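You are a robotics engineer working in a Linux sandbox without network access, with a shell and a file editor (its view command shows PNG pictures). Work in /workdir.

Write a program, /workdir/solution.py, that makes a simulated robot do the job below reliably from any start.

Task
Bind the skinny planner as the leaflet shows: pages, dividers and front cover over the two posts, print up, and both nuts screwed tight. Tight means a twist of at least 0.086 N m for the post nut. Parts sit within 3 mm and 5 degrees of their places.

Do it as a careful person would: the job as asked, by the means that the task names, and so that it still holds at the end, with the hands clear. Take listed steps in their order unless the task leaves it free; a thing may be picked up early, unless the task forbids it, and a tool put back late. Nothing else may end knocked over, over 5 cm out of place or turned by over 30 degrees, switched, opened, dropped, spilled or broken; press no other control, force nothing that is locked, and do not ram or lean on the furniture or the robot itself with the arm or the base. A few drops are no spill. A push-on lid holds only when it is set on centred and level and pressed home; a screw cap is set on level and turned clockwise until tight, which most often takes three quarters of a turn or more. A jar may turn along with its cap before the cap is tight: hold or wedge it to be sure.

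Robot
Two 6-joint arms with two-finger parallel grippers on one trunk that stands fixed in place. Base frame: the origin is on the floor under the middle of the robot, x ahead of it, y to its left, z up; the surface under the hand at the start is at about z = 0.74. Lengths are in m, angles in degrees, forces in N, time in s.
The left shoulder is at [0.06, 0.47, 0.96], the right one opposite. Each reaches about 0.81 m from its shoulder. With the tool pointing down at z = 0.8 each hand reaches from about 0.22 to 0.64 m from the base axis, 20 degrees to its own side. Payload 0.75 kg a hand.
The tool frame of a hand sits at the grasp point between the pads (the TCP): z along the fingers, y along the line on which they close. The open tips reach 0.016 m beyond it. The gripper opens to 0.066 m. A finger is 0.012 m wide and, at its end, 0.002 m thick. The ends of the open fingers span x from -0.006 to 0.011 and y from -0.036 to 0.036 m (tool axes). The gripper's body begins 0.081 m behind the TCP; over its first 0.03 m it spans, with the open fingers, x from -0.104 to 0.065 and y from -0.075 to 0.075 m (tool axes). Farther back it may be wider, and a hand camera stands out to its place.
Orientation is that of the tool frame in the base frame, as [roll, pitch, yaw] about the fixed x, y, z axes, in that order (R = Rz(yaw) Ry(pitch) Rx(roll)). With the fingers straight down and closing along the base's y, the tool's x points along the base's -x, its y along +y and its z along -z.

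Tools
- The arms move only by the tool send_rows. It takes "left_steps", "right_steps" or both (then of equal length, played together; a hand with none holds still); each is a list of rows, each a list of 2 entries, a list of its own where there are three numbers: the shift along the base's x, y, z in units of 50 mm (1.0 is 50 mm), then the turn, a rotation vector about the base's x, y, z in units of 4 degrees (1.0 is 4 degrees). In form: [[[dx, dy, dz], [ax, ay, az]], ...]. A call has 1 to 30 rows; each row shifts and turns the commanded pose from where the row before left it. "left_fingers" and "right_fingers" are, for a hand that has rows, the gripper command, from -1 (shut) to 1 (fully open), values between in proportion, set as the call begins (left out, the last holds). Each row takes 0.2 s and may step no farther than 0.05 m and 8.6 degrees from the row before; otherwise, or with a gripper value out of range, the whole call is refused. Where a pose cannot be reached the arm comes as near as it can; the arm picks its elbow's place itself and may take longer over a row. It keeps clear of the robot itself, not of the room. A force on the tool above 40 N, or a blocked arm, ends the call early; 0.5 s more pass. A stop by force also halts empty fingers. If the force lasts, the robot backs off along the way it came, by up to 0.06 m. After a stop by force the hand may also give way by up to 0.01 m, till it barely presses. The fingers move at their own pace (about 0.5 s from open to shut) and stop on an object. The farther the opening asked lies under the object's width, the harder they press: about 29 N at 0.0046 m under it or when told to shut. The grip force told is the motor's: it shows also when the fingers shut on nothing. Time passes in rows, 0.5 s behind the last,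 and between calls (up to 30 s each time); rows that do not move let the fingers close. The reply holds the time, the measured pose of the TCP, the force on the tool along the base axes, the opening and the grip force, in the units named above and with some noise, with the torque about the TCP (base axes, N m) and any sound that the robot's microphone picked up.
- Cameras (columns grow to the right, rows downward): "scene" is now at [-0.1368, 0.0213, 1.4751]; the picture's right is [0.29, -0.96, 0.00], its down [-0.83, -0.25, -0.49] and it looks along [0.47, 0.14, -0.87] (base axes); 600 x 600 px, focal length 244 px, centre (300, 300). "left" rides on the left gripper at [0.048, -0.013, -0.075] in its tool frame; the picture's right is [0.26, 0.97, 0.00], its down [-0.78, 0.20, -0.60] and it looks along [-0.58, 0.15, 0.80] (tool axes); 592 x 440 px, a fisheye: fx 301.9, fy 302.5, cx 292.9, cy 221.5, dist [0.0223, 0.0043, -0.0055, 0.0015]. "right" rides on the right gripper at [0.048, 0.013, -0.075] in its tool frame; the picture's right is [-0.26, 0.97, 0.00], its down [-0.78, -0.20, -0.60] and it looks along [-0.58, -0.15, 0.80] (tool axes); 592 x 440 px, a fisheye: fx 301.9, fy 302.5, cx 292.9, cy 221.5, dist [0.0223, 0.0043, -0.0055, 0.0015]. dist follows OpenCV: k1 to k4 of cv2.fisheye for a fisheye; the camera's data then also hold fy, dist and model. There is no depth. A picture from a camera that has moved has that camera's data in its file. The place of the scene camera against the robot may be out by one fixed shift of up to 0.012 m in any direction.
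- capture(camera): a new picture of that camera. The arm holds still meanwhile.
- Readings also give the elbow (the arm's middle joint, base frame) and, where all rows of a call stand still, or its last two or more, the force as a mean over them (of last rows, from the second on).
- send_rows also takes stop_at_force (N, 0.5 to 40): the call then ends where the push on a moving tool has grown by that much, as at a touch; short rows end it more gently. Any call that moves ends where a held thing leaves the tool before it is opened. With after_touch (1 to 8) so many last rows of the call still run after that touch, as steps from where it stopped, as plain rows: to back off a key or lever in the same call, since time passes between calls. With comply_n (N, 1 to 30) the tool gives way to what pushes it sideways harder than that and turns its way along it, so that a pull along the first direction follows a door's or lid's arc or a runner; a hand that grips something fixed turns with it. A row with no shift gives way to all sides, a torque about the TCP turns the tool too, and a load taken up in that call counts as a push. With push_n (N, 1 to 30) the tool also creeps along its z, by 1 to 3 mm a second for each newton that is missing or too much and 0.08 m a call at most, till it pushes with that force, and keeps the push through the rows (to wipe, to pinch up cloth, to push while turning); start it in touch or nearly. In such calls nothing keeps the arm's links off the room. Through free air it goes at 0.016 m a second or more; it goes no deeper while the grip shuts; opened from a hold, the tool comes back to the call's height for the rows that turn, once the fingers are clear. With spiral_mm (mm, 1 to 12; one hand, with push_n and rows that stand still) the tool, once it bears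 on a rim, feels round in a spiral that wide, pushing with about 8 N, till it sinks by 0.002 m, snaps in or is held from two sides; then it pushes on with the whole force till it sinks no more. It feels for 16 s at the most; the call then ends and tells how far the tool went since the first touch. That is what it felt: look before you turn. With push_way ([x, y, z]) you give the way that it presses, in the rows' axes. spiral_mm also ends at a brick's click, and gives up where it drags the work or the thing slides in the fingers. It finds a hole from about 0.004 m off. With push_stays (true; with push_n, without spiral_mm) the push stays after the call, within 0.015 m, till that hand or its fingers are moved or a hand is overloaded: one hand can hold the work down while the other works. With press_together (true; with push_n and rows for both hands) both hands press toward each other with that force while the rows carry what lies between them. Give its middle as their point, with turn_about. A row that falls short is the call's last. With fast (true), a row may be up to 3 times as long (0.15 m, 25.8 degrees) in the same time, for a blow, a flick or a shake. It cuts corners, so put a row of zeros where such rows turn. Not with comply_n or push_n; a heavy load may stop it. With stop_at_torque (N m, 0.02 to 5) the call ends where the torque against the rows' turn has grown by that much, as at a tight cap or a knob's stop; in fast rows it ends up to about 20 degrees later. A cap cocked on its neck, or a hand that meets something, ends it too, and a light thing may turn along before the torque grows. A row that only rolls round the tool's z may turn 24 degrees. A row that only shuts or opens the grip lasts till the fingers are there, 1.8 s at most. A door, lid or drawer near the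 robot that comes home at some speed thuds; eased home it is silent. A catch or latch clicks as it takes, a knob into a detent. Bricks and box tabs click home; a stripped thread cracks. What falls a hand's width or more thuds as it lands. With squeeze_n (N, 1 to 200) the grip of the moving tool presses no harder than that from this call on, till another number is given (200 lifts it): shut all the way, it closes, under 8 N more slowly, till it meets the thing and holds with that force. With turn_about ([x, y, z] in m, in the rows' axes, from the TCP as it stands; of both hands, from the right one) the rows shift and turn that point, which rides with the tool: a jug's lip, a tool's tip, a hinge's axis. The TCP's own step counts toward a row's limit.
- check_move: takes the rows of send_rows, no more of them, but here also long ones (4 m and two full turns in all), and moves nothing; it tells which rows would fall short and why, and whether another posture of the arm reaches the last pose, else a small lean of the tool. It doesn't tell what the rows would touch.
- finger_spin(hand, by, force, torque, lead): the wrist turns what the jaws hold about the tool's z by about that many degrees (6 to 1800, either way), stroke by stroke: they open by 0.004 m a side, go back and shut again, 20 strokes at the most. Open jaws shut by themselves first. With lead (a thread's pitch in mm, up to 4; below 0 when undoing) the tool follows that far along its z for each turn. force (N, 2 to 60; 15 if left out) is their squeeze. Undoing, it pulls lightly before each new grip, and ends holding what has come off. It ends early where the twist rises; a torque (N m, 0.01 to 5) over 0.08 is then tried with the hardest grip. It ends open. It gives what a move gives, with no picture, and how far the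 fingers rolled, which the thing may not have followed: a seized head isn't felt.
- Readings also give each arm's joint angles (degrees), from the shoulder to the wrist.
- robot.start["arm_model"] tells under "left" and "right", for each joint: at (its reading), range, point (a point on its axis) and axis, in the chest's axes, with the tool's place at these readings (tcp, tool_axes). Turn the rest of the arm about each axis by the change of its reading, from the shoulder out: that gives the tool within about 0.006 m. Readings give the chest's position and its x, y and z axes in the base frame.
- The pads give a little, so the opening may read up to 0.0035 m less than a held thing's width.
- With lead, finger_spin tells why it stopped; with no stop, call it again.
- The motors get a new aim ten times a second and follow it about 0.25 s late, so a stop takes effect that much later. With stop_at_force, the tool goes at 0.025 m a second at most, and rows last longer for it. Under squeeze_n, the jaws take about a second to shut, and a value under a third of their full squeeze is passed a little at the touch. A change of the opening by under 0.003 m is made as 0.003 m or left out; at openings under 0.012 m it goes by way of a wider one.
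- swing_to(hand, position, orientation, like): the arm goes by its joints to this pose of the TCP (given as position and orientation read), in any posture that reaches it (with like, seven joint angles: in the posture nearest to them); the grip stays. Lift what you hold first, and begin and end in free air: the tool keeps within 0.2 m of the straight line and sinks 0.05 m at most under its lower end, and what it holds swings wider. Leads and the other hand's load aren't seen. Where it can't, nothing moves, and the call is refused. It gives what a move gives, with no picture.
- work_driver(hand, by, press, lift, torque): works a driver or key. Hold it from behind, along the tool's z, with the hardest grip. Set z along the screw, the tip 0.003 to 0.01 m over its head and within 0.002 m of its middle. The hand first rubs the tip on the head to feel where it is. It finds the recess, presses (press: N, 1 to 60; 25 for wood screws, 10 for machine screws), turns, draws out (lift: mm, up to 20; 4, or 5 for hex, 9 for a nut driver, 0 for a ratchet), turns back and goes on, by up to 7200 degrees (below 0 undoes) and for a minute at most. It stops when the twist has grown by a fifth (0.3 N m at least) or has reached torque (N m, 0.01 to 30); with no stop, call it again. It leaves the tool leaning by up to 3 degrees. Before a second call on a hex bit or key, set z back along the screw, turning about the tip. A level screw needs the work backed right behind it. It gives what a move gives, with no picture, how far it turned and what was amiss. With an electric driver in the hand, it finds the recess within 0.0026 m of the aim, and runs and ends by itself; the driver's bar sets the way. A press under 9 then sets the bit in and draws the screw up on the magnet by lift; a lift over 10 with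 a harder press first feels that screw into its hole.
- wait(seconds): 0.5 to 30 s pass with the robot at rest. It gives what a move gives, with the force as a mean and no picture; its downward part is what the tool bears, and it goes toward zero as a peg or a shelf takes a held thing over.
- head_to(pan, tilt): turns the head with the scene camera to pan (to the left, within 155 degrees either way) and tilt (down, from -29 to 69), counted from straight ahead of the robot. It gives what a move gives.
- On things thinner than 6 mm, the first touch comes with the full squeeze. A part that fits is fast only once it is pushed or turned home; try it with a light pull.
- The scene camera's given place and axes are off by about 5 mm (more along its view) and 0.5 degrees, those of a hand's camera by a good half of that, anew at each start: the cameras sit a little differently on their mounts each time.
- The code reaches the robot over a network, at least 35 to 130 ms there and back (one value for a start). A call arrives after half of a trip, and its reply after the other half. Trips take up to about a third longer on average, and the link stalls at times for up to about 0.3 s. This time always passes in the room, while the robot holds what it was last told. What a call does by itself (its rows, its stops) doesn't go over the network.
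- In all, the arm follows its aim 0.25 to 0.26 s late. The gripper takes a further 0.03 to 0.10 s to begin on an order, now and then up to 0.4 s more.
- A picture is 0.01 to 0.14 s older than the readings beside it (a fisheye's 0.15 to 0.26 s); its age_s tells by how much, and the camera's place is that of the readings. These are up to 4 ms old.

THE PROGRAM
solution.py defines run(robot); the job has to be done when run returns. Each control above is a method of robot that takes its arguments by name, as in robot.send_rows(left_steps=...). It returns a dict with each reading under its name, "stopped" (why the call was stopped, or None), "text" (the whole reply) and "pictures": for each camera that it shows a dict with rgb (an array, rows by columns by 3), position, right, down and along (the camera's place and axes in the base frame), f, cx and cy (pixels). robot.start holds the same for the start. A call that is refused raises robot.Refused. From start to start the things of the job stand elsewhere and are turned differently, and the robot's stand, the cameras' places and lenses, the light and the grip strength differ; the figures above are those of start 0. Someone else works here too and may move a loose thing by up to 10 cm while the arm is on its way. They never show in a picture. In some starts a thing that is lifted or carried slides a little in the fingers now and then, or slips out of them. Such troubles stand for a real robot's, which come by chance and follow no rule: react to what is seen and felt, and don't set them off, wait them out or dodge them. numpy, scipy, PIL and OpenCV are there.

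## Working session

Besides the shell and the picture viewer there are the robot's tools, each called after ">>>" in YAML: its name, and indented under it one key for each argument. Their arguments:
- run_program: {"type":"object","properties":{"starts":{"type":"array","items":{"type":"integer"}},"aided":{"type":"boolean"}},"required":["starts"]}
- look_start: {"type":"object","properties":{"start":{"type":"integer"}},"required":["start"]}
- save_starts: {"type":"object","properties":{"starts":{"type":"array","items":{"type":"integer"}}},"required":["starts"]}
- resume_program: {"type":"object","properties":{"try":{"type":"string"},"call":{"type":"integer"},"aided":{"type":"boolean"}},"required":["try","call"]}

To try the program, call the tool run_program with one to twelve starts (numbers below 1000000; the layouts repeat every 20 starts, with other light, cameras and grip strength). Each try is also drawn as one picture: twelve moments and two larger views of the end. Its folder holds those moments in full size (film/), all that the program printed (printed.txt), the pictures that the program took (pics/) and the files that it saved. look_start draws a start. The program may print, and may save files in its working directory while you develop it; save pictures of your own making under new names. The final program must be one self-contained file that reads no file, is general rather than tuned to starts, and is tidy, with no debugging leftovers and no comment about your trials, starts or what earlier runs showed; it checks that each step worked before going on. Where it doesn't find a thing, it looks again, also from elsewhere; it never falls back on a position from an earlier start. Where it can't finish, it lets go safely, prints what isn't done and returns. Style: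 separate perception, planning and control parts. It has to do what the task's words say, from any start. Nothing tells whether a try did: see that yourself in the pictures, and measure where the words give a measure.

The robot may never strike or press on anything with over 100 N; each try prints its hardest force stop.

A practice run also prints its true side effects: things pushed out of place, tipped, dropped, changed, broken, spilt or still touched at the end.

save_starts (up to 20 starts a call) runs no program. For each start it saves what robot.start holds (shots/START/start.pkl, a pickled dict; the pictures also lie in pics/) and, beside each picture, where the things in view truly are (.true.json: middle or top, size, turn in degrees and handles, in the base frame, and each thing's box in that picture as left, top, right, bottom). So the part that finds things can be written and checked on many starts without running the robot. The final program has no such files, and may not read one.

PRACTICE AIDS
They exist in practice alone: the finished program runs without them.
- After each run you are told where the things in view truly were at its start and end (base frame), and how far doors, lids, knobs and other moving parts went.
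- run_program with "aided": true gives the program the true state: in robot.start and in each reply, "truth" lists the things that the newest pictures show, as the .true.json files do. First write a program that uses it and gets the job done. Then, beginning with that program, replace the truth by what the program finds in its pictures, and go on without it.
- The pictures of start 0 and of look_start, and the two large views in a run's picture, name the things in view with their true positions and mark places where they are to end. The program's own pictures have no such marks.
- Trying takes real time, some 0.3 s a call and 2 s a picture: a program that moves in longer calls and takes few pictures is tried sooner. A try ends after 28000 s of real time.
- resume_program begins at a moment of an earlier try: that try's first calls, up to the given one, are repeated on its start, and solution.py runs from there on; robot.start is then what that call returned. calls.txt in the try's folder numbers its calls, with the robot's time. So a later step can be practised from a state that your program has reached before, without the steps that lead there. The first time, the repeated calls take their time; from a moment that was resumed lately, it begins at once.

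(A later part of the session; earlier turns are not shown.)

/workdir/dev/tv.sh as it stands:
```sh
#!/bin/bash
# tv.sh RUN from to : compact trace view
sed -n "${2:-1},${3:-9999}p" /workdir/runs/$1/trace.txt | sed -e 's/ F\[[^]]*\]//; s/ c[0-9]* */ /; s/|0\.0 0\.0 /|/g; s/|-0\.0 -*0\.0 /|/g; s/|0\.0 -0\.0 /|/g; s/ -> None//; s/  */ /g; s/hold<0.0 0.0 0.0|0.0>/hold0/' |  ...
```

>>> run_program:
  starts: [6,7,8,9]
  aided: true

```text
start 6: the program ran to its end; ended at 251 s after 168 calls; force stops 0; side effects: none; picture: runs/019_start6/film.png
truly, at the start (base frame, m): back cover middle [0.334, 0.305, 0.757], turned -89.0 degrees; note page block middle [0.352, 0.599, 0.76], turned -82.0 degrees; teal tab divider middle [0.36, -0.104, 0.759], turned -88.0 degrees; week page block middle [0.363, 0.514, 0.76], turned -82.0 degrees; orange tab divider middle [0.355, 0.068, 0.759], turned -88.0 degrees; month page block middle [0.34, 0.684, 0.76], turned -82.0 degrees; striped front cover middle [0.352, -0.018, 0.759], turned -88.0 degrees; post nut middle [0.249, 0.57, 0.751], turned -76.0 degrees; post nut middle [0.264, -0.038, 0.751], turned 110.0 degrees; cover tray middle [0.337, -0.018, 0.749], turned -88.0 degrees; planner leaflet middle [0.643, 0.263, 0.873], turned -83.0 degrees; page tray middle [0.337, 0.597, 0.749], turned -82.0 degrees
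truly, at the end (base frame, m): back cover middle [0.408, 0.43, 0.757], turned 89.0 degrees; note page block middle [0.352, 0.599, 0.76], turned -82.0 degrees; teal tab divider middle [0.36, -0.104, 0.759], turned -88.0 degrees; week page block middle [0.363, 0.514, 0.76], turned -82.0 degrees; orange tab divider middle [0.355, 0.068, 0.759], turned -88.0 degrees; month page block middle [0.34, 0.684, 0.76], turned -82.0 degrees; striped front cover middle [0.352, -0.018, 0.759], turned -88.0 degrees; post nut middle [0.443, 0.411, 0.776], turned 111.0 degrees; post nut middle [0.264, -0.038, 0.751], turned 110.0 degrees; page tray middle [0.337, 0.597, 0.749], turned -82.0 degrees; folded teal t-shirt middle [0.53, -0.354, 0.771], turned -89.0 degrees; folded teal t-shirt middle [0.54, -0.35, 0.75], turned -91.0 degrees; planner leaflet middle [0.643, 0.263, 0.873], turned -83.0 degrees
Setback: the planner didn't get to where it was slid.
Setback: the planner didn't get to where it was slid.
Setback: row 1 steps farther than a row can; nothing moved.
Not done: the note pages not bound, the teal divider not bound, the week pages not bound, the orange divider not bound, the month pages not bound, the front cover not bound, nut 1 not tight, nut 2 not tight.

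start 7: the program ran to its end; ended at 242 s after 166 calls; force stops 2, the hardest at 47 N; side effects: none; picture: runs/019_start7/film.png
truly, at the start (base frame, m): back cover middle [0.446, 0.244, 0.757], turned -100.0 degrees; note page block middle [0.41, 0.509, 0.76], turned -87.0 degrees; teal tab divider middle [0.385, -0.057, 0.759], turned -95.0 degrees; week page block middle [0.413, 0.424, 0.76], turned -87.0 degrees; orange tab divider middle [0.401, 0.114, 0.759], turned -95.0 degrees; month page block middle [0.406, 0.595, 0.76], turned -87.0 degrees; striped front cover middle [0.388, 0.029, 0.759], turned -95.0 degrees; post nut middle [0.313, 0.419, 0.751], turned 38.0 degrees; post nut middle [0.283, 0.039, 0.751], turned 85.0 degrees; cover tray middle [0.373, 0.031, 0.749], turned -95.0 degrees; page tray middle [0.395, 0.509, 0.749], turned -87.0 degrees; planner leaflet middle [0.657, 0.283, 0.873], turned -89.0 degrees; folded teal t-shirt middle [0.58, -0.355, 0.771], turned -89.0 degrees; folded teal t-shirt middle [0.59, -0.351, 0.75], turned -91.0 degrees
truly, at the end (base frame, m): back cover middle [0.311, 0.204, 0.757], turned -104.0 degrees; note page block middle [0.41, 0.509, 0.76], turned -87.0 degrees; teal tab divider middle [0.385, -0.057, 0.759], turned -95.0 degrees; week page block middle [0.413, 0.424, 0.76], turned -87.0 degrees; orange tab divider middle [0.401, 0.114, 0.759], turned -95.0 degrees; month page block middle [0.406, 0.595, 0.76], turned -87.0 degrees; striped front cover middle [0.388, 0.029, 0.759], turned -95.0 degrees; post nut middle [0.28, 0.23, 0.776], turned -132.0 degrees; post nut middle [0.283, 0.039, 0.751], turned 85.0 degrees; page tray middle [0.395, 0.509, 0.749],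 turned -87.0 degrees; folded teal t-shirt middle [0.58, -0.355, 0.771], turned -89.0 degrees; folded teal t-shirt middle [0.59, -0.351, 0.75], turned -91.0 degrees; planner leaflet middle [0.657, 0.283, 0.873], turned -89.0 degrees; cover tray middle [0.373, 0.031, 0.749], turned -95.0 degrees
Setback: row 1 steps farther than a row can; nothing moved.
Setback: the left arm fell short (stopped in row 6 (left hand): the force on the tool passed its limit at 47 N (the readings are from after the stop); the commanded pose is now the measured one).
Setback: the left arm fell short (stopped in row 6 (left hand): the force on the tool passed its limit at 46 N (the readings are from after the stop); the commanded pose is now the measured one).
Setback: the planner has left its place by the tray.
Not done: the note pages not bound, the teal divider not bound, the week pages not bound, the orange divider not bound, the month pages not bound, the front cover not bound, nut 1 not tight, nut 2 not tight.

start 8: the program ran to its end; ended at 318 s after 178 calls; force stops 1, the hardest at 45 N; side effects: none; picture: runs/019_start8/film.png
truly, at the start (base frame, m): back cover middle [0.35, 0.26, 0.757], turned -73.0 degrees; note page block middle [0.353, 0.491, 0.76], turned -89.0 degrees; teal tab divider middle [0.349, -0.097, 0.759], turned -94.0 degrees; week page block middle [0.354, 0.405, 0.76], turned -89.0 degrees; orange tab divider middle [0.362, 0.074, 0.759], turned -94.0 degrees; month page block middle [0.352, 0.577, 0.76], turned -89.0 degrees; striped front cover middle [0.35, -0.011, 0.759], turned -94.0 degrees; post nut middle [0.252, 0.397, 0.751], turned -167.0 degrees; post nut middle [0.246, -0.003, 0.751], turned 86.0 degrees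; cover tray middle [0.335, -0.01, 0.749], turned -94.0 degrees; planner leaflet middle [0.618, 0.238, 0.873], turned -91.0 degrees; page tray middle [0.338, 0.491, 0.749], turned -89.0 degrees; folded teal t-shirt middle [0.53, -0.405, 0.771], turned -89.0 degrees
truly, at the end (base frame, m): back cover middle [0.383, 0.317, 0.757], turned 77.0 degrees; note page block middle [0.353, 0.492, 0.76], turned -89.0 degrees; teal tab divider middle [0.349, -0.097, 0.759], turned -94.0 degrees; week page block middle [0.353, 0.406, 0.76], turned -89.0 degrees; orange tab divider middle [0.362, 0.074, 0.759], turned -94.0 degrees; month page block middle [0.352, 0.578, 0.76], turned -89.0 degrees; striped front cover middle [0.35, -0.011, 0.759], turned -94.0 degrees; post nut middle [0.414, 0.29, 0.776], turned 40.0 degrees; post nut middle [0.246, -0.003, 0.751], turned 86.0 degrees; page tray middle [0.338, 0.492, 0.749], turned -89.0 degrees; folded teal t-shirt middle [0.53, -0.405, 0.771], turned -89.0 degrees; folded teal t-shirt middle [0.54, -0.401, 0.75], turned -91.0 degrees; planner leaflet middle [0.618, 0.238, 0.873], turned -91.0 degrees
Setback: row 1 steps farther than a row can; nothing moved.
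Setback: the left arm fell short (stopped in row 7 (left hand): the force on the tool passed its limit at 45 N (the readings are from after the stop); the commanded pose is now the measured one).
Setback: the planner isn't where it was.
Setback: the planner isn't where it was.
Not done: the note pages not bound, the teal divider not bound, the week pages not bound, the orange divider not bound, the month pages not bound, the front cover not bound, nut 1 not tight, nut 2 not tight.

start 9: the program ran to its end; ended at 242 s after 165 calls; force stops 2, the hardest at 46 N; side effects: none; picture: runs/019_start9/film.png
truly, at the start (base frame, m): back cover middle [0.38, 0.185, 0.757], turned -117.0 degrees; note page block middle [0.391, 0.454, 0.76], turned -90.0 degrees; teal tab divider middle [0.41, -0.107, 0.759], turned -90.0 degrees; week page block middle [0.391, 0.368, 0.76], turned -90.0 degrees; orange tab divider middle [0.411, 0.065, 0.759], turned -90.0 degrees; month page block middle [0.391, 0.54, 0.76], turned -90.0 degrees; striped front cover middle [0.405, -0.021, 0.759], turned -90.0 degrees; post nut middle [0.271, 0.42, 0.751], turned -90.0 degrees; post nut middle [0.3, -0.02, 0.751], turned 90.0 degrees; planner leaflet middle [0.66, 0.222, 0.873], turned -85.0 degrees; page tray middle [0.376, 0.454, 0.749], turned -90.0 degrees; cover tray middle [0.39, -0.021, 0.749], turned -90.0 degrees
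truly, at the end (base frame, m): back cover middle [0.312, 0.156, 0.757], turned -96.0 degrees; note page block middle [0.391, 0.454, 0.76], turned -90.0 degrees; teal tab divider middle [0.41, -0.107, 0.759], turned -90.0 degrees; week page block middle [0.391, 0.368, 0.76], turned -90.0 degrees; orange tab divider middle [0.411, 0.065, 0.759], turned -90.0 degrees; month page block middle [0.391, 0.54, 0.76], turned -90.0 degrees; striped front cover middle [0.405, -0.021, 0.759], turned -90.0 degrees; post nut middle [0.278, 0.178, 0.776], turned 97.0 degrees; post nut middle [0.3, -0.02, 0.751], turned 90.0 degrees; page tray middle [0.376, 0.454, 0.749], turned -90.0 degrees; folded teal t-shirt middle [0.58, -0.405, 0.771], turned -89.0 degrees; folded teal t-shirt middle [0.59, -0.401, 0.75], turned -91.0 degrees; planner leaflet middle [0.66, 0.222, 0.873], turned -85.0 degrees
Setback: row 1 steps farther than a row can; nothing moved.
Setback: the left arm fell short (stopped in row 8 (left hand): the force on the tool passed its limit at 43 N (the readings are from after the stop); the commanded pose is now the measured one).
Setback: the left arm fell short (stopped in row 6 (left hand): the force on the tool passed its limit at 46 N (the readings are from after the stop); the commanded pose is now the measured one).
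Setback: the planner has left its place by the tray.
Not done: the note pages not bound, the teal divider not bound, the week pages not bound, the orange divider not bound, the month pages not bound, the front cover not bound, nut 1 not tight, nut 2 not tight.
```

```bash
cd /workdir && for s in 7 6; do n=$(grep -n "> fit_nut" runs/019_start$s/trace.txt | head -1 | cut -d: -f1); dev/tv.sh 019_start$s $n 9999 210 | head -75; echo; done
```

```text
 99.6 p38 > fit_nut 0
 99.6 p38 > wedge_planner 0
 105.6 p38 = choose_slide [9] -> slide 1.4 T<0.0 0.0 13.5|0.0> [<450.3 241.6 743.0|-10.2>, <341.0 260.3 743.0|-10.2>, <341.0 260.3 743.0|-13.1>, <336.6 211.3 743.0|-13.1>] 
 110.0 p39 = spot_tray [9] -> <376.7 26.2 750.0|-5.5> 
 110.0 p39 = sight_tray left <375.2 36.3 750.0|-5.1> -> <376.7 26.2 750.0|-5.5> 
 110.0 p39 > slide_planner [[0.9642, <319.5 203.4 743.0|-13.5>], [0.4642, <339.4 201.4 743.0|-13.5>], [0.9642, <359.3 199.5 743.0|-13.5>], [1.464, <379.2 197.6 743.0|-13.5>], [1.964, <399.1 195.7 743.0|-13.5>],
 110.0 p39 = choose_slide [[0.9642, <319.5 203.4 743.0|-13.5>], [0.4642, <339.4 201.4 743.0|-13.5>], [0.9642, <359.3 199.5 743.0|-13.5>], [1.464, <379.2 197.6 743.0|-13.5>], [1.964, <399.1 195.7 743.0|-13.5>], 
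 114.0 p41 = sight_stack back cover <450.3 241.6 743.0|-10.2> -> fit 0.99 <451.4 241.0 742.5|-0.0 -0.1 -10.1> 
 131.8 p42 TRUE backcove(335,205,757|-14,t0)
 131.8 p42 = sight_stack back cover <341.4 201.7 743.0|-13.5> -> fit 0.98 <340.0 201.6 741.5|-0.1 -0.0 -14.4> 
 131.8 p42 = slide_planner -> <339.4 201.4 743.0|-13.5> 
 131.8 p42 = choose_leg nut <320.0 415.1 756.0|0.0> <309.6 228.7 785.0|89.6> [] -> leg 0.4 left hold<1.5 0.0 0.0|0.0> <320.0 415.1 756.0|0.0>-><309.6 228.7 785.0|89.6> last 
 135.0 p43 = sight_nuts <320.0 415.1 756.0|0.0> 0.11 -> [<318.2 416.7 755.2|0.0>] 
 150.4 p43 = pick nut leg 0.4 left hold<1.5 0.0 0.0|0.0> <318.0 416.6 756.0|0.0>-><309.6 228.7 785.0|89.6> last toolT<323.2 414.3 820.7|-0.4 -0.5 -0.0> w13.9 gripT<2.2 0.0 8.3|0.0> 
 150.4 p43 > set_nut 0
 155.2 p44 TRUE postnut(317,248,807|219,t1)
 155.2 p45 = sight_held nut <322.0 244.8 811.6|0.4 -1.0 89.4> -> fit 0.94 <321.8 244.9 811.5|0.4 -1.0 89.4> 
 155.2 p45 = look_with_load -> . toolT<322.1 246.9 820.0|0.4 -1.0 89.4> w13.9 gripT<2.2 -0.2 8.5|0.0> 
 155.2 p45 = sight_stack back cover <339.8 201.9 742.2|-14.5> -> fit 1.00 <340.1 202.1 741.7|-14.3> 
 155.2 p45 = sight_posts <340.0 202.3 774.4|-14.3> -> fit 0.92 <339.6 202.8 774.4|-14.3> 
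 163.4 p45 = set_on left T<309.5 231.6 790.9|89.7> err [-0.7 0.8 -1.8 0.1 0.1 -0.1] 
 173.1 p45 REFUSED send_rows row 1 steps farther than a row can; nothing moved
 173.1 p45 = turn_nut 269/270 t0.060 p10 ERR left 1890 z787.3 w13.9 T-0.07 -> z785.3 w13.9 F[0.7 -2.1 13.4] T0.22
 173.1 p45 ! fit_nut Refused row 1 steps farther than a row can; nothing moved
 173.1 p45 PRINT Setback: row 1 steps farther than a row can; nothing moved.
 177.7 p45 > fit_nut 0
 177.7 p45 > has_nut 0
 189.1 p46 TRUE backcove(332,208,757|-16,t0) postnut(302,235,776|-45,t0)
 189.1 p46 = sight_stack back cover <340.0 202.3 742.4|-14.3> -> fit 0.98 <336.2 205.4 741.9|-15.6> 
 189.1 p46 = has_nut -> True 
 195.1 p46 > screw_down 0
 195.1 p47 TRUE backcove(332,208,757|-16,t0) postnut(302,235,776|-45,t0)
 195.1 p47 = sight_round_post back cover <336.2 205.4 742.4|-15.6> -> fit 0.95 <336.4 205.8 742.3|-0.1 0.0 -15.6> 
 202.1 p47 NOTE send_rows stops so far: 1, the hardest at 47 N / stopped in row 6 (left hand): the force on the tool passed its limit at 47 N (the readings are from after the stop); the commanded pose is now th
 202.1 p47 ! screw_down Setback the left arm fell short (stopped in row 6 (left hand): the force on the tool passed its limit at 47 N (the readings are from after the stop); the commanded pose is now the measur
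 202.1 p47 ! fit_nut Setback the left arm fell short (stopped in row 6 (left hand): the force on the tool passed its limit at 47 N (the readings are from after the stop); the commanded pose is now the measured 
 202.1 p47 PRINT Setback: the left arm fell short (stopped in row 6 (left hand): the force on the tool passed its limit at 47 N (the readings are from after the stop); the commanded pose is now the measured one
 203.5 p47 NOTE send_rows stops so far: 1, the hardest at 47 N
 204.4 p47 NOTE send_rows stops so far: 1, the hardest at 47 N
 206.2 p47 NOTE send_rows stops so far: 1, the hardest at 47 N
 206.2 p47 > fit_nut 0
 206.2 p47 > has_nut 0
 207.6 p47 NOTE send_rows stops so far: 1, the hardest at 47 N
 207.6 p48 TRUE backcove(321,206,757|-15,t0) postnut(291,233,776|-43,t0)
 207.6 p49 = sight_sheet back cover <336.4 205.8 743.0|-15.6> -> fit 0.97 <325.3 203.1 742.0|0.1 -0.1 -15.0> 
 207.6 p49 = sight_stack back cover <336.4 205.8 743.0|-15.6> -> fit 0.97 <325.3 203.1 742.2|0.0 -0.1 -15.0> 
 207.6 p49 = has_nut -> True 
 209.9 p49 NOTE send_rows stops so far: 1, the hardest at 47 N
 211.6 p49 NOTE send_rows stops so far: 1, the hardest at 47 N
 214.2 p49 NOTE send_rows stops so far: 1, the hardest at 47 N
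 214.2 p49 > screw_down 0
 214.2 p50 TRUE backcove(321,206,757|-15,t0) postnut(291,233,776|-43,t0)
 214.2 p51 TRUE backcove(321,206,757|-15,t0) postnut(291,233,776|-43,t0)
 214.2 p51 = sight_round_post back cover <325.3 203.0 742.6|-15.0> -> fit 0.96 <325.4 203.5 742.5|-0.1 0.0 -15.0> 
 217.1 p51 NOTE send_rows stops so far: 1, the hardest at 47 N
 219.6 p51 NOTE send_rows stops so far: 1, the hardest at 47 N
 221.3 p51 NOTE send_rows stops so far: 2, the hardest at 47 N / stopped in row 6 (left hand): the force on the tool passed its limit at 46 N (the readings are from after the stop); the commanded pose is now th
 221.3 p51 ! screw_down Setback the left arm fell short (stopped in row 6 (left hand): the force on the tool passed its limit at 46 N (the readings are from after the stop); the commanded pose is now the measur
 221.3 p51 ! fit_nut Setback the left arm fell short (stopped in row 6 (left hand): the force on the tool passed its limit at 46 N (the readings are from after the stop); the commanded pose is now the measured 
 221.3 p51 PRINT Setback: the left arm fell short (stopped in row 6 (left hand): the force on the tool passed its limit at 46 N (the readings are from after the stop); the commanded pose is now the measured one
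 222.5 p51 NOTE send_rows stops so far: 2, the hardest at 47 N
 223.5 p51 NOTE send_rows stops so far: 2, the hardest at 47 N
 225.2 p51 NOTE send_rows stops so far: 2, the hardest at 47 N
 225.2 p51 > has_nut 0
 226.6 p51 NOTE send_rows stops so far: 2, the hardest at 47 N
 226.6 p52 TRUE backcove(311,204,757|-14,t0) postnut(280,230,776|-42,t0)
 226.6 p52 = sight_sheet back cover <325.4 203.5 743.0|-15.0> -> fit 0.97 <315.1 201.4 742.3|0.2 -0.1 -13.9> 
 226.6 p52 = sight_stack back cover <325.4 203.5 743.0|-15.0> -> fit 0.97 <315.1 201.4 742.4|0.0 -0.1 -13.9> 
 226.6 p52 = has_nut -> True 
 228.8 p52 NOTE send_rows stops so far: 2, the hardest at 47 N
 230.6 p52 NOTE send_rows stops so far: 2, the hardest at 47 N
 233.2 p52 NOTE send_rows stops so far: 2, the hardest at 47 N
 233.2 p53 TRUE backcove(311,204,757|-14,t0) postnut(280,230,776|-42,t0)
 233.2 p53 = sight_round_post back cover <315.1 201.4 742.6|-13.9> -> fit 0.95 <315.2 201.7 742.2|-0.1 0.0 -13.9> 
 233.2 p53 PRINT Setback: the planner has left its place by the tray.

 100.1 p37 > fit_nut 0
 100.1 p37 > wedge_planner 0
 106.0 p37 = choose_slide [8] -> slide 3.1 T<0.0 0.0 13.5|180.0> [<336.9 308.3 743.0|1.2>, <416.4 392.0 743.0|1.2>, <416.4 392.0 743.0|180.0>, <409.6 440.7 743.0|180.0>] 
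 110.3 p38 = spot_tray [9] -> <333.3 604.3 750.0|8.1> 
 110.3 p38 = sight_tray left <332.3 602.4 750.0|8.0> -> <333.3 604.3 750.0|8.1> 
 110.3 p38 > slide_planner [[0.9642, <430.6 445.5 743.0|-179.9>], [0.4642, <410.7 442.7 743.0|-179.9>], [0.9642, <390.9 439.9 743.0|-179.9>], [1.464, <371.1 437.1 743.0|-179.9>], [1.964, <351.3 434.3 743.0|-179
 110.3 p38 = choose_slide [[0.9642, <430.6 445.5 743.0|-179.9>], [0.4642, <410.7 442.7 743.0|-179.9>], [0.9642, <390.9 439.9 743.0|-179.9>], [1.464, <371.1 437.1 743.0|-179.9>], [1.964, <351.3 434.3 743.0|-179.
 121.0 p39 = sight_stack back cover <336.9 308.3 743.0|1.2> -> fit 0.99 <335.8 308.4 743.0|0.1 0.2 1.4> 
 145.4 p40 TRUE backcove(421,432,757|180,t0)
 145.4 p41 = sight_stack back cover <417.8 438.0 743.0|-179.7> -> fit 0.99 <420.9 438.2 742.4|0.1 0.1 -179.4> 
 145.4 p41 ! slide_planner Setback the planner didn't get to where it was slid
 145.4 p41 ! wedge_planner Setback the planner didn't get to where it was slid
 145.4 p41 ! fit_nut Setback the planner didn't get to where it was slid
 145.4 p41 PRINT Setback: the planner didn't get to where it was slid.
 145.4 p41 > fit_nut 0
 145.4 p41 > wedge_planner 0
 145.4 p41 = choose_slide [8] -> slide 0.7 T<0.0 0.0 13.5|180.0> [<420.9 438.2 742.7|-179.4>, <417.6 394.1 743.0|-179.4>, <417.6 394.1 743.0|-179.9>, <410.7 442.7 743.0|-179.9>] 
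 150.2 p43 = spot_tray [9] -> <333.3 604.4 750.0|8.1> 
 150.2 p43 = sight_tray left <333.3 604.3 750.0|8.1> -> <333.3 604.4 750.0|8.1> 
 150.2 p43 > slide_planner [[0.9642, <430.7 445.7 743.0|-179.9>], [0.4642, <410.9 442.9 743.0|-179.9>], [0.9642, <391.1 440.1 743.0|-179.9>], [1.464, <371.3 437.2 743.0|-179.9>], [1.964, <351.5 434.4 743.0|-179
 150.2 p43 = choose_slide [[0.9642, <430.7 445.7 743.0|-179.9>], [0.4642, <410.9 442.9 743.0|-179.9>], [0.9642, <391.1 440.1 743.0|-179.9>], [1.464, <371.3 437.2 743.0|-179.9>], [1.964, <351.5 434.4 743.0|-179.
 154.9 p44 = sight_stack back cover <420.9 438.2 742.7|-179.4> -> fit 0.99 <420.6 438.1 742.7|0.1 0.1 -179.4> 
 170.8 p45 TRUE backcove(406,427,757|179,t0)
 170.8 p45 = sight_stack back cover <409.4 432.0 743.0|179.2> -> fit 0.99 <406.3 432.3 742.7|0.1 0.0 179.5> 
 170.8 p45 ! slide_planner Setback the planner didn't get to where it was slid
 170.8 p45 ! wedge_planner Setback the planner didn't get to where it was slid
 170.8 p45 ! fit_nut Setback the planner didn't get to where it was slid
 170.8 p45 PRINT Setback: the planner didn't get to where it was slid.
 170.8 p45 > fit_nut 0
 170.8 p45 > wedge_planner 0
 170.8 p45 = choose_slide [8] -> slide 0.7 T<0.0 0.0 13.5|180.0> [<406.3 432.3 742.8|179.5>, <417.8 394.2 743.0|179.5>, <417.8 394.2 743.0|-179.9>, <410.9 442.9 743.0|-179.9>] 
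 175.7 p47 = spot_tray [9] -> <333.2 604.5 750.0|8.1> 
 175.7 p47 = sight_tray left <333.3 604.4 750.0|8.1> -> <333.2 604.5 750.0|8.1> 
 175.7 p47 > slide_planner [[0.9642, <430.6 445.8 743.0|-179.9>], [0.4642, <410.8 442.9 743.0|-179.9>], [0.9642, <391.0 440.1 743.0|-179.9>], [1.464, <371.2 437.3 743.0|-179.9>], [1.964, <351.4 434.5 743.0|-179
 175.7 p47 = choose_slide [[0.9642, <430.6 445.8 743.0|-179.9>], [0.4642, <410.8 442.9 743.0|-179.9>], [0.9642, <391.0 440.1 743.0|-179.9>], [1.464, <371.2 437.3 743.0|-179.9>], [1.964, <351.4 434.5 743.0|-179.
 180.2 p48 = sight_stack back cover <406.3 432.3 742.8|179.5> -> fit 0.99 <406.3 432.1 742.6|0.1 0.1 179.5> 
 195.9 p49 TRUE backcove(410,430,757|179,t0)
 195.9 p49 = sight_stack back cover <412.8 435.4 743.0|179.2> -> fit 0.99 <410.2 435.6 742.7|0.1 0.0 179.5> 
 195.9 p49 = slide_planner -> <410.8 442.9 743.0|-179.9> 
 195.9 p49 = choose_leg nut <244.2 575.6 756.0|0.0> <446.0 416.8 785.0|125.2> [] -> leg 0.4 left hold<1.5 0.0 0.0|0.0> <244.2 575.6 756.0|30.0>-><446.0 416.8 785.0|125.2> last 
 199.2 p51 = sight_nuts <244.2 575.6 756.0|30.0> 0.11 -> [<246.1 575.4 754.6|30.0>] 
 209.5 p51 = pick nut leg 0.4 left hold<1.5 0.0 0.0|0.0> <245.8 575.1 756.0|30.0>-><446.0 416.8 785.0|125.2> last toolT<251.3 576.7 820.0|0.1 -0.6 29.6> w13.9 gripT<1.7 0.0 8.0|0.0> 
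 209.5 p51 > set_nut 0
 214.5 p52 TRUE postnut(413,438,801|110,t1)
 214.5 p52 = sight_held nut <413.0 443.5 808.3|1.0 -0.9 125.5> -> fit 0.92 <412.4 444.4 806.3|1.0 -0.9 125.5> 
 214.5 p52 = look_with_load -> . toolT<412.2 444.9 816.3|1.0 -0.9 125.5> w13.9 gripT<0.6 0.1 10.0|-0.0> 
 214.5 p52 = sight_stack back cover <410.2 435.6 742.8|179.5> -> fit 0.99 <410.1 435.8 743.1|179.5> 
 214.5 p52 = sight_posts <410.2 435.8 775.1|179.5> -> fit 0.88 <410.3 435.6 775.1|179.5> 
 231.0 p52 = set_on left T<445.7 417.4 793.1|125.2> err [-1.1 0.2 -1.7 0.3 0.4 -0.3] 
 241.2 p52 REFUSED send_rows row 1 steps farther than a row can; nothing moved
 241.2 p52 = turn_nut 269/270 t0.060 p10 ERR left 1890 z790.3 w13.9 T-0.20 -> z787.3 w13.9 F[3.8 -0.9 12.3] T0.07
 241.2 p52 ! fit_nut Refused row 1 steps farther than a row can; nothing moved
 241.2 p52 PRINT Setback: row 1 steps farther than a row can; nothing moved.
 251.0 p52 PRINT Not done: the note pages not bound, the teal divider not bound, the week pages not bound, the orange divider not bound, the month pages not bound, the front cover not bound, nut 1 not tight, nu
 251.0 p52 end cpu 24
```

```bash
cd /workdir && ls && wc -l src/*.py && cat src/g_plan.py
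```

```text
dev
layouts.txt
m.png
old
pics
runs
shots
solution.py
src
start0
  116 src/a_head.py
  181 src/b_edges.py
  128 src/c_fit.py
  105 src/d_find.py
  231 src/e_sight.py
  172 src/f_model.py
  302 src/g_plan.py
  183 src/h_arm.py
  148 src/i_find.py
  433 src/j_task.py
 1999 total
# ======================================================================================
# Planning: what lies where, and the ways to move it
# ======================================================================================

class Bench:
    """What is known to be on the table: loose parts, trays, and the planner, by its top sheet's pose."""

    def __init__(self):
        self.places = {part: [] for part in [*LEAFLET_ORDER, NUT]}
        self.trays = []
        self.planner = None
        self.bound = [BACK_COVER]
        self.thread_left = {}

    @property
    def top(self):
        return self.bound[-1]

    @property
    def stack_z(self):
        return TABLE_Z + sum(part.thickness for part in self.bound)

    def usual_height(self, part):
        if part is self.top:
            return self.stack_z
        return (TRAY_FLOOR_Z if part is NUT else RAIL_Z) + part.thickness

    def bind(self, part, place):
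        self.bound.append(part)
        self.places[part] = []
        self.planner = levelled(place, self.stack_z)

    def note_tray(self, tray):
        self.trays = [other for other in self.trays if apart(other, tray) > 0.2] + [tray]

    def posts(self):
        return [at_height(self.planner @ shift(*post), POST_TOP_Z) for post in POSTS]

    def is_at_post(self, nut):
        """Whether what looks like a loose nut is more likely a post, or the nut on it."""
        return any(apart(nut, end) < (25 if post in self.thread_left else 10) * MM
                   for post, end in enumerate(self.posts()))

    def is_on_sheet(self, points):
        """Whether any of the points lies over a loose sheet."""
        return any((np.abs(carry(inverse(sheet), points)[:, :2]) < [70 * MM, 32 * MM]).all(1).any()
                   for part in LEAFLET_ORDER for sheet in self.places[part])

    def solids(self):
        """Everything on the table as boxes: the pose of the top face, its length and its width."""
        for tray, (x, y, length, width, z) in product(self.trays, TRAY_BOXES):
            yield at_height(tray @ shift(x * MM, y * MM), z), length * MM, width * MM
        for part, places in self.places.items():
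            for place in places:
                yield place, part.length, part.width
        yield self.planner, self.top.length, self.top.width
        for post in self.posts():
            yield post, 2 * HOLE_RADIUS, 2 * HOLE_RADIUS

    def ground(self, points, margin=0.0):
        """The height of the highest thing within `margin` of each point."""
        heights = np.full(len(points), TABLE_Z)
        for face, length, width in self.solids():
            tops = face[2, 3] - (points[:, :2] - face[:2, 3]) @ face[:2, 2] / face[2, 2]
            local = (np.c_[points[:, :2], tops] - face[:3, 3]) @ face[:3, :2]
            inside = (np.abs(local) < np.array([length, width]) / 2 + margin).all(1)
            heights[inside] = np.maximum(heights, tops)[inside]
        return heights

    def headroom(self, tool, part):
        """How far the fingertips stay above the ground while they close on a part or leave it."""
        tips = [carry(tool, finger_ends(opening)) for opening in np.linspace(part.width, opening_for(part), 3)]
        return (np.tile(tips[0][:, 2], 3) - self.ground(np.vstack(tips), 3 * MM)).min()

    def bears(self, tool, opening):
        """Whether the ground would stop the fingertips before the tool got there."""
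        tips = carry(tool, finger_ends(opening))
        return (tips[:, 2] < self.ground(tips)).any()

    def landing(self, part, place):
        """A level pose on the highest thing under the part."""
        points = NUT.underside(place) if part is NUT else carry(place, part.footprint)
        return levelled(place, self.ground(points).max() + part.thickness)

    def resting_pose(self, part, place):
        """How the part would lie if it were put down there; None where it wouldn't lie still and clear."""
        place = levelled(place)
        points = NUT.underside(place) if part is NUT else carry(place, part.footprint)
        for others, clearance in ((self.places[NUT], 25 * MM), ([self.planner], 80 * MM)):
            if any(np.linalg.norm(points[:, :2] - other[:2, 3], axis=1).min() < clearance for other in others):
                return None
        if self.is_on_sheet(points[np.abs(carry(inverse(place), points)[:, 0]) < 8 * MM]):
            return None
        heights = self.ground(points)
        if part is NUT:
            is_flat = self.ground(points, 13 * MM).max() - heights.min() < 1 * MM
            return at_height(place, heights.max() + NUT.thickness) if is_flat else None
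        terms = np.c_[np.ones(len(points)), part.footprint[:, :2]]
        planes = np.array([linprog([1, x * MM, y * MM], -terms, -heights, bounds=(None, None)).x
                           for x, y in ((8, 0), (-8, 8), (-8, -8))])
        z, slope_x, slope_y = planes.mean(0)
        if np.ptp(terms @ planes.T, axis=1).max() > 1.5 * MM or np.hypot(slope_x, slope_y) > 0.22:
            return None
        return at_height(place, z) @ tipped(slope_y, -slope_x) @ shift(z=part.thickness)

    def relay_spots(self, part):
        """Places where a part can wait for its next grip: a nut between the arms, a sheet at the trays."""
        if part is NUT:
            spots = [shift(x * MM, y * MM) for x, y in product(range(245, 400, 30), range(-120, 121, 30))]
            spots.sort(key=lambda spot: np.hypot(spot[0, 3], abs(spot[1, 3]) + 0.55))
        else:
            along = [(-72, 74), (-72, 86), (-110, 175), (-70, 175), (-30, 175)]
            across = [(-90, 100), (-90, 114), (15, 43), (-185, 100)]
            spots = [flat_pose(x * MM, side * y * MM, 0, yaw) for places, yaw in ((along, 0), (across, np.pi / 2))
                     for (x, y), side in product(places, (1, -1))]
            spots = [tray @ spot @ end for tray, spot, end in product(self.trays, TRAY_SLOTS + spots, ENDS)]
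        spots = [self.resting_pose(part, spot) for spot in spots]
        return [spot for spot in spots if spot is not None][:12 if part is NUT else None]

    def turning_point(self, place):
        """The point nearest to a place at which the planner can be turned without meeting anything."""
        point = np.minimum(place[:3, 3], [FARTHEST_SLIDE_X - 70 * MM, np.inf, np.inf])
        for tray in self.trays:
            x, y, z = carry(inverse(tray), point)
            point = carry(tray, [x, np.sign(y) * max(abs(y), TRAY_SIDE + 90 * MM), z])
        return point


TRAVEL_Z = 0.816
NEAREST_FINGER_X, NEAREST_POST_X, FARTHEST_SLIDE_X = 0.212, 0.28, 0.49
WEDGE_GAP, WEDGE_ANGLE = 5 * MM, 8 * DEG
LEANS = np.arange(-30, 31, 7.5) * DEG
RELAY_COST = 2.5


def lifted(tool):
    """The pose above, at which the hand and its load pass over everything."""
    return at_height(tool, max(tool[2, 3], TRAVEL_Z + 40 * MM * np.sin(tilt_of(tool @ DOWN))))


def opening_for(part):
    return min(part.width + 20 * MM, FULL_OPENING)


def full_depth(part):
    """How far the fingertips should reach below a part's top."""
    return (8 if part in (NUT, LEAFLET_ORDER[-1]) else 10) * MM


def grip_at(part, hold, depth):
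    """The tool's pose in the part's frame."""
    middle = part.thickness / 2
    return shift(z=-middle) @ hold @ shift(z=TIP_DEPTH + middle - depth) @ DOWN


def free_depth(bench, part, place, hold):
    """The depth of grip that the ground round the part leaves room for."""
    headroom = bench.headroom(place @ grip_at(part, hold, full_depth(part)), part)
    return full_depth(part) + min(0, headroom - 0.5 * MM)


def holds(part, leans):
    """The ways to hold a part, each with its cost: upright and by the middle is best."""
    slides, ends = ([1.5], [np.eye(4)]) if part is NUT else ((0, -20, 20, -36, 36), ENDS)
    return [(abs(lean) / (10 * DEG) + abs(slide) / 10, shift(slide * MM) @ end @ tipped(0, lean))
            for lean, slide, end in product(leans, slides, ends)]


def stances(part, place):
    """The poses that a part at this place may be taken to have: a nut is round."""
    if part is not NUT:
        return [place]
    return [flat_pose(*place[:3, 3], yaw) for yaw in np.arange(0, 360, 30) * DEG]


def strain(model, tool):
    """How awkward a low pose of the tool and the pose above it are; infinite if they won't do."""
    too_near = carry(tool, finger_ends(FULL_OPENING))[:, 0].min() < NEAREST_FINGER_X
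    leans_out = carry(tool, HAND_BODY)[:, 0].max() > tool[0, 3] + 135 * MM
    low = None if too_near or leans_out else model.reach(tool)
    high = None if low is None else model.reach(lifted(tool))
    if high is None or abs(high[5] - low[5]) > np.pi:
        return np.inf
    leeway = min(model.leeway(low), model.leeway(high)) / DEG
    return max(0, 10 / leeway - 1) + 0.1 * abs(low[5]) if leeway > 2 else np.inf


@dataclass
class Leg:
    """One arm's way of taking a part from one place to another."""
    cost: float
    arm: object
    hold: np.ndarray
    start: np.ndarray
    end: np.ndarray
    onward: "Leg" = None


def plan_legs(bench, arm, part, place, ends, leans, enough):
    """The cheapest few ways for an arm to take the part from its place to one of the ends."""
    legs = []
    for cost, hold in sorted(holds(part, leans), key=lambda option: option[0]):
        if len(legs) >= enough and cost > legs[enough - 1].cost:
            break
        grip = grip_at(part, hold, full_depth(part))
        starts = [(strain(arm.model, start @ grip), start) for start in stances(part, place)]
        starts = [(effort, start) for effort, start in starts if effort < np.inf]
        if not starts:
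            continue
        end_effort, end = min(((strain(arm.model, end @ grip), end) for end in ends), key=lambda pair: pair[0])
        for effort, start in starts if end_effort < np.inf else []:
            depth = free_depth(bench, part, start, hold)
            if depth > 0:
                shallowness = (full_depth(part) - depth) / (2 * MM)
                legs.append(Leg(cost + effort + end_effort + shallowness, arm, hold, start, end))
        legs.sort(key=lambda leg: leg.cost)
    return legs[:enough]


def plan_route(bench, builder, arms, part, place, goal, visited):
    """Yields first legs of the part's way to its goal, best first: straight there or by a new relay."""
    def last_legs(start, enough):
        return plan_legs(bench, builder, part, start, [goal], [0] if part is NUT else LEANS, enough)

    legs = last_legs(place, 4)
    yield from (leg for leg in legs if leg.cost < RELAY_COST)
    legs = [leg for leg in legs if leg.cost >= RELAY_COST]
    for spot in bench.relay_spots(part):
        if all(apart(spot, other) > 30 * MM for other in [place, *visited]):
            for onward, arm in product(last_legs(spot, 1), arms):
                for leg in plan_legs(bench, arm, part, place, stances(part, spot), LEANS, 3 if part is NUT else 1):
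                    legs.append(replace(leg, cost=leg.cost + RELAY_COST + onward.cost, onward=onward))
    yield from sorted(legs, key=lambda leg: leg.cost)


def nut_goal(model, post):
    """The nut's pose on top of a post, turned so that the wrist has a whole stroke before it."""
    for yaw in (0, np.pi):
        place = flat_pose(*post[:2, 3], POST_TOP_Z + NUT.thickness, yaw)
        angles = model.reach(place @ DOWN)
        if angles is not None:
            return place @ flat_pose(0, 0, 0, 133 * DEG - angles[5])
    return place


@dataclass
class Stroke:
    """One turn of the wrist with a nut: how far, in what steps, to what twist (N m) and under what press (N).

    The fingers reach `depth` below the top of the seated nut, with its middle `offset` along their pads.
    """
    angle: float
    step: float
    torque: float
    press: float
    depth: float = 8 * MM
    offset: float = 2.5 * MM
    leeway: tuple = (1.8 * MM, 2.5 * MM, 1.2 * MM)


CATCH_THREAD = Stroke(270 * DEG, 22.5 * DEG, 0.06, 10)
RUN_DOWN = Stroke(270 * DEG, 22.5 * DEG, 0.06, 0, 6 * MM, 1 * MM, (2.5 * MM, 3.5 * MM, 2 * MM))
TIGHTENING = [(Stroke(60 * DEG, 5 * DEG, 0.06, 8), 10), (Stroke(30 * DEG, 3 * DEG, 0.09, 8), 8)]


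@dataclass
class Slide:
    """A way of sliding the planner over the table: the tool's pose in its frame, and its poses."""
    cost: float
    grip: np.ndarray
    way: list


def wedges(bench, model, post, trays):
    """Poses in which the planner can't turn along with this post's nut, each with its cost.

    The corner that is farthest from the post then swings against the side of a tray.
    """
    found = []
    from_corner = flat_pose(0, 0, 0, -WEDGE_ANGLE) @ shift(-bench.top.length / 2, bench.top.width / 2) @ ENDS[post]
    for tray, side, along in product(trays, ENDS, np.arange(-80, 81, 20) * MM):
        wall = at_height(tray @ side @ shift(along, TRAY_SIDE + WEDGE_GAP), bench.stack_z)
        place = wall @ from_corner
        end = at_height(place @ shift(*POSTS[post]), POST_TOP_Z)
        faces_planner = (inverse(wall) @ bench.planner)[1, 3] > -20 * MM
        if faces_planner and end[0, 3] > NEAREST_POST_X and bench.top.underside(place)[:, 0].max() < FARTHEST_SLIDE_X:
            found.append((abs(along) / (40 * MM) + 2 * strain(model, nut_goal(model, end) @ DOWN), place))
    return found


def plan_slides(bench, model, goals):
    """The ways to slide the planner to one of the goals, given with their costs; best first."""
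    slides, start = [], bench.planner
    for (cost, goal), end in product(goals, ENDS):
        grip, point = grip_at(bench.top, end, 12 * MM), bench.turning_point(goal)
        way = [start, pose(start[:3, :3], point), pose(goal[:3, :3], point), goal]
        cost += np.mean([strain(model, place @ grip) for place in way]) + apart(start, goal) / 0.15
        if cost < np.inf:
            rolls = np.abs(np.diff([model.reach(place @ grip)[5] for place in way]))
            if rolls.max() < np.pi:
                slides.append(Slide(cost + 0.4 * rolls.sum(), grip, way))
    return sorted(slides, key=lambda slide: slide.cost)
```

```bash
cd /workdir && cat src/h_arm.py
```

```text
# ======================================================================================
# Control: one arm
# ======================================================================================

class Setback(Exception):
    """A step didn't work out as planned."""


def take_picture(robot, camera, gains=1.0):
    return Picture(robot.capture(camera=camera)["pictures"][camera], gains)


class Arm:
    """Moves one hand to true poses and takes pictures with its camera.

    A joint trails its aim by its friction, so each aim leads the wanted angle by that much.
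    """
    FRICTION = np.array([0.3, 0.8, 0.55, 0.3, 0.35, 0.45]) * DEG
    RUN_UP = np.array([1.5, 1.5, 1.5, 1.5, -1.5, 1.5]) * DEG
    STIFFNESS = np.array([200.0, 200, 200, 40, 40, 40])
    SHOULDER, WRIST = np.eye(6)[[1, 5]]

    def __init__(self, robot, hand):
        self.robot, self.hand = robot, hand
        start = robot.start
        chest = pose(nearest_rotation(np.array(start["chest axes"]).T), start["chest position"])
        self.chain = Chain(start["arm_model"][hand], chest)
        self.read(start)
        self.aim = solve_angles(self.chain.forward, pose(DOWN[:3, :3], start[hand + "_position"]), self.angles)[0]
        self.grip(FULL_OPENING)
        self.bias = self.aim - self.angles
        picture = take_picture(robot, hand)
        self.gains = white_balance(picture)
        self.told_mount = inverse(self.chain.forward(self.angles)[0]) @ picture.pose
        self.model = ArmModel(self.chain, self.told_mount)
        self.mounts = []

    @property
    def tool(self):
        return self.model.tool(self.angles)

    def read(self, reply):
        reading = pose(Rotation.from_euler("xyz", reply[self.hand + "_orientation"], degrees=True).as_matrix(),
                       reply[self.hand + "_position"])
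        joints = np.radians(reply[self.hand + "_joint angles"])[self.chain.real]
        self.angles = solve_angles(self.chain.forward, reading, joints)[0]
        self.opening = reply[self.hand + "_grip_width"]
        self.reply = reply

    def holds(self, part):
        return abs(self.opening - part.width + 1 * MM) < 3 * MM

    def look(self, learn_mount=False):
        """A picture taken at rest, with the camera's true pose and the fingers masked."""
        for _ in range(4):
            picture = take_picture(self.robot, self.hand, self.gains)
            reading = picture.pose @ inverse(self.told_mount)
            at_rest = is_near(reading, self.chain.forward(self.angles)[0], 0.35 * MM)
            self.angles = solve_angles(self.chain.forward, reading, self.angles)[0]
            if at_rest:
                break
        mount = fit_mount(picture, reading, self.opening) if learn_mount else None
        if mount is not None:
            self.mounts.append(mount[:3, 3])
            self.model.mount = pose(self.told_mount[:3, :3], np.median(self.mounts, 0))
        picture.pose = self.model.camera(self.angles)
        hide_fingers(picture, self.model.camera_in_tool(), self.opening)
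        return picture

    def rows(self, aims):
        poses = [self.chain.forward(aim)[0] for aim in [self.aim, *aims]]
        steps = [difference(to, start) for start, to in zip(poses, poses[1:])]
        rows = [[(step[:3] / (50 * MM)).tolist(), (step[3:] / (4 * DEG)).tolist()] for step in steps]
        return {self.hand + "_steps": rows}

    def short_steps(self, aims):
        """The aims, with more between them where a row would go too far. A mere roll may go farther."""
        steps = []
        for start, to in zip([self.aim, *aims], aims):
            step = difference(self.chain.forward(to)[0], self.chain.forward(start)[0])
            most = 23 * DEG if np.allclose(to[:5], start[:5], 0, 1e-7) else 7.5 * DEG
            count = 1 + int(max(np.linalg.norm(step[:3]) / (45 * MM), np.linalg.norm(step[3:]) / most))
            steps += list(np.linspace(start, to, count + 1)[1:])
        return steps

    def send(self, aims, **options):
        """Plays the joint aims, one to a row; tells whether they ran to their end."""
        aims = self.short_steps(aims)
        for first in range(0, len(aims), 30):
            batch = aims[first:first + 30]
            self.read(self.robot.send_rows(**self.rows(batch), **options))
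            self.aim = batch[-1]
            if self.reply["stopped"] or "commanded pose is now" in self.reply["text"]:
                self.aim, self.bias = self.angles.copy(), np.zeros(6)
                return False
        return True

    def follow(self, path, rest=0, trust=1.0):
        """Takes the joints along a path. `trust` is how far the aim is then corrected by the readings."""
        lead = np.clip(self.aim - self.bias - self.angles, -self.FRICTION, self.FRICTION)
        aims = []
        for start, to in zip([self.angles, *path], path):
            lead = np.clip(lead + 4 * (to - start), -self.FRICTION, self.FRICTION)
            aims.append(to + lead + self.bias)
        if not self.send(aims + aims[-1:] * rest):
            raise Setback(f"the {self.hand} arm fell short ({self.reply['stopped'] or 'out of reach'})")
        self.bias = self.bias + trust * (path[-1] - self.angles)

    def angles_for(self, goal):
        angles = self.model.reach(goal)
        if angles is None:
            raise Setback(f"the {self.hand} arm can't reach {np.round(goal[:3, 3], 3)}")
        return angles

    def move(self, *goals, pace=30 * MM, rest=0, trust=1.0):
        """Goes in straight lines through the goals, by at most `pace` a row."""
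        path = [self.angles]
        for goal in goals:
            path += straight_path(self.model, path[-1], self.angles_for(goal), pace)
        self.follow(path[1:], rest, trust)

    def accepts(self, *goals):
        """Whether the robot would let the hand go through the goals."""
        path = [self.angles]
        for goal in goals:
            line = straight_path(self.model, path[-1], self.angles_for(goal), 50 * MM)
            path += line[::-(len(line) // (30 // len(goals)) + 1)][::-1]
        reply = self.robot.check_move(**self.rows([angles + self.bias for angles in path[1:]]))
        return "every row is in reach" in reply["text"]

    def rise(self, rest=0):
        """Goes straight up to the height for travelling."""
        if lifted(self.tool)[2, 3] > self.tool[2, 3] + 8 * MM:
            above = solve_angles(self.model.forward, lifted(self.tool), self.angles)[0]
            self.follow(straight_path(self.model, self.angles, above, 10 * MM), rest)

    def travel(self, tool):
        """Goes to the pose above the given one and comes to rest there."""
        self.rise()
        self.move(lifted(tool), rest=3)

    def run_up(self, angles, trust):
        """Comes to the angles from above with all joints moving, which lands them most alike."""
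        shares = (1, 1, 0.5, 0.25, 0.12, 0.05, 0)
        self.follow([angles - share * self.RUN_UP for share in shares], 3, trust)

    def settle(self, angles, is_there):
        for trust in [0.6] + [0.4] * 11:
            self.run_up(angles, trust)
            if is_there():
                return

    def set_on(self, goal, points):
        """Brings points of the load (in the tool frame) through where the goal has them, to 3 mm deeper.

        The last stretch is made by the shoulder alone, so that no other joint can slip.
        """
        angles = self.angles_for(goal)
        upward = self.SHOULDER / self.model.forward(angles)[1][2, 1]

        def height():
            return (self.tool - goal)[2, 3]

        def is_there():
            arrival = self.model.tool(self.angles - height() * upward)
            misses = np.linalg.norm((carry(arrival, points) - carry(goal, points))[:, :2], axis=1)
            return misses.max() < 0.5 * MM and height() > 2.7 * MM

        self.move(shift(z=22 * MM) @ goal)
        self.run_up(angles + 9 * MM * upward, 1.0)
        self.settle(angles + 5 * MM * upward, is_there)
        way = (height() + 3 * MM) * upward
        self.follow([self.angles - share * way for share in np.linspace(0.2, 1, 5)], 2, 0.0)

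    def pressing(self, force):
        """What to add to the aim so that the soft joints press the tool down with a force."""
        return -force * self.chain.forward(self.angles)[1][2] / self.STIFFNESS

    def fingers(self, opening):
        return {self.hand + "_fingers": float(np.clip(2 * opening / FULL_OPENING - 1, -1, 1))}

    def grip(self, opening, **options):
        self.send([self.aim] * 3, **self.fingers(opening), **options)
```

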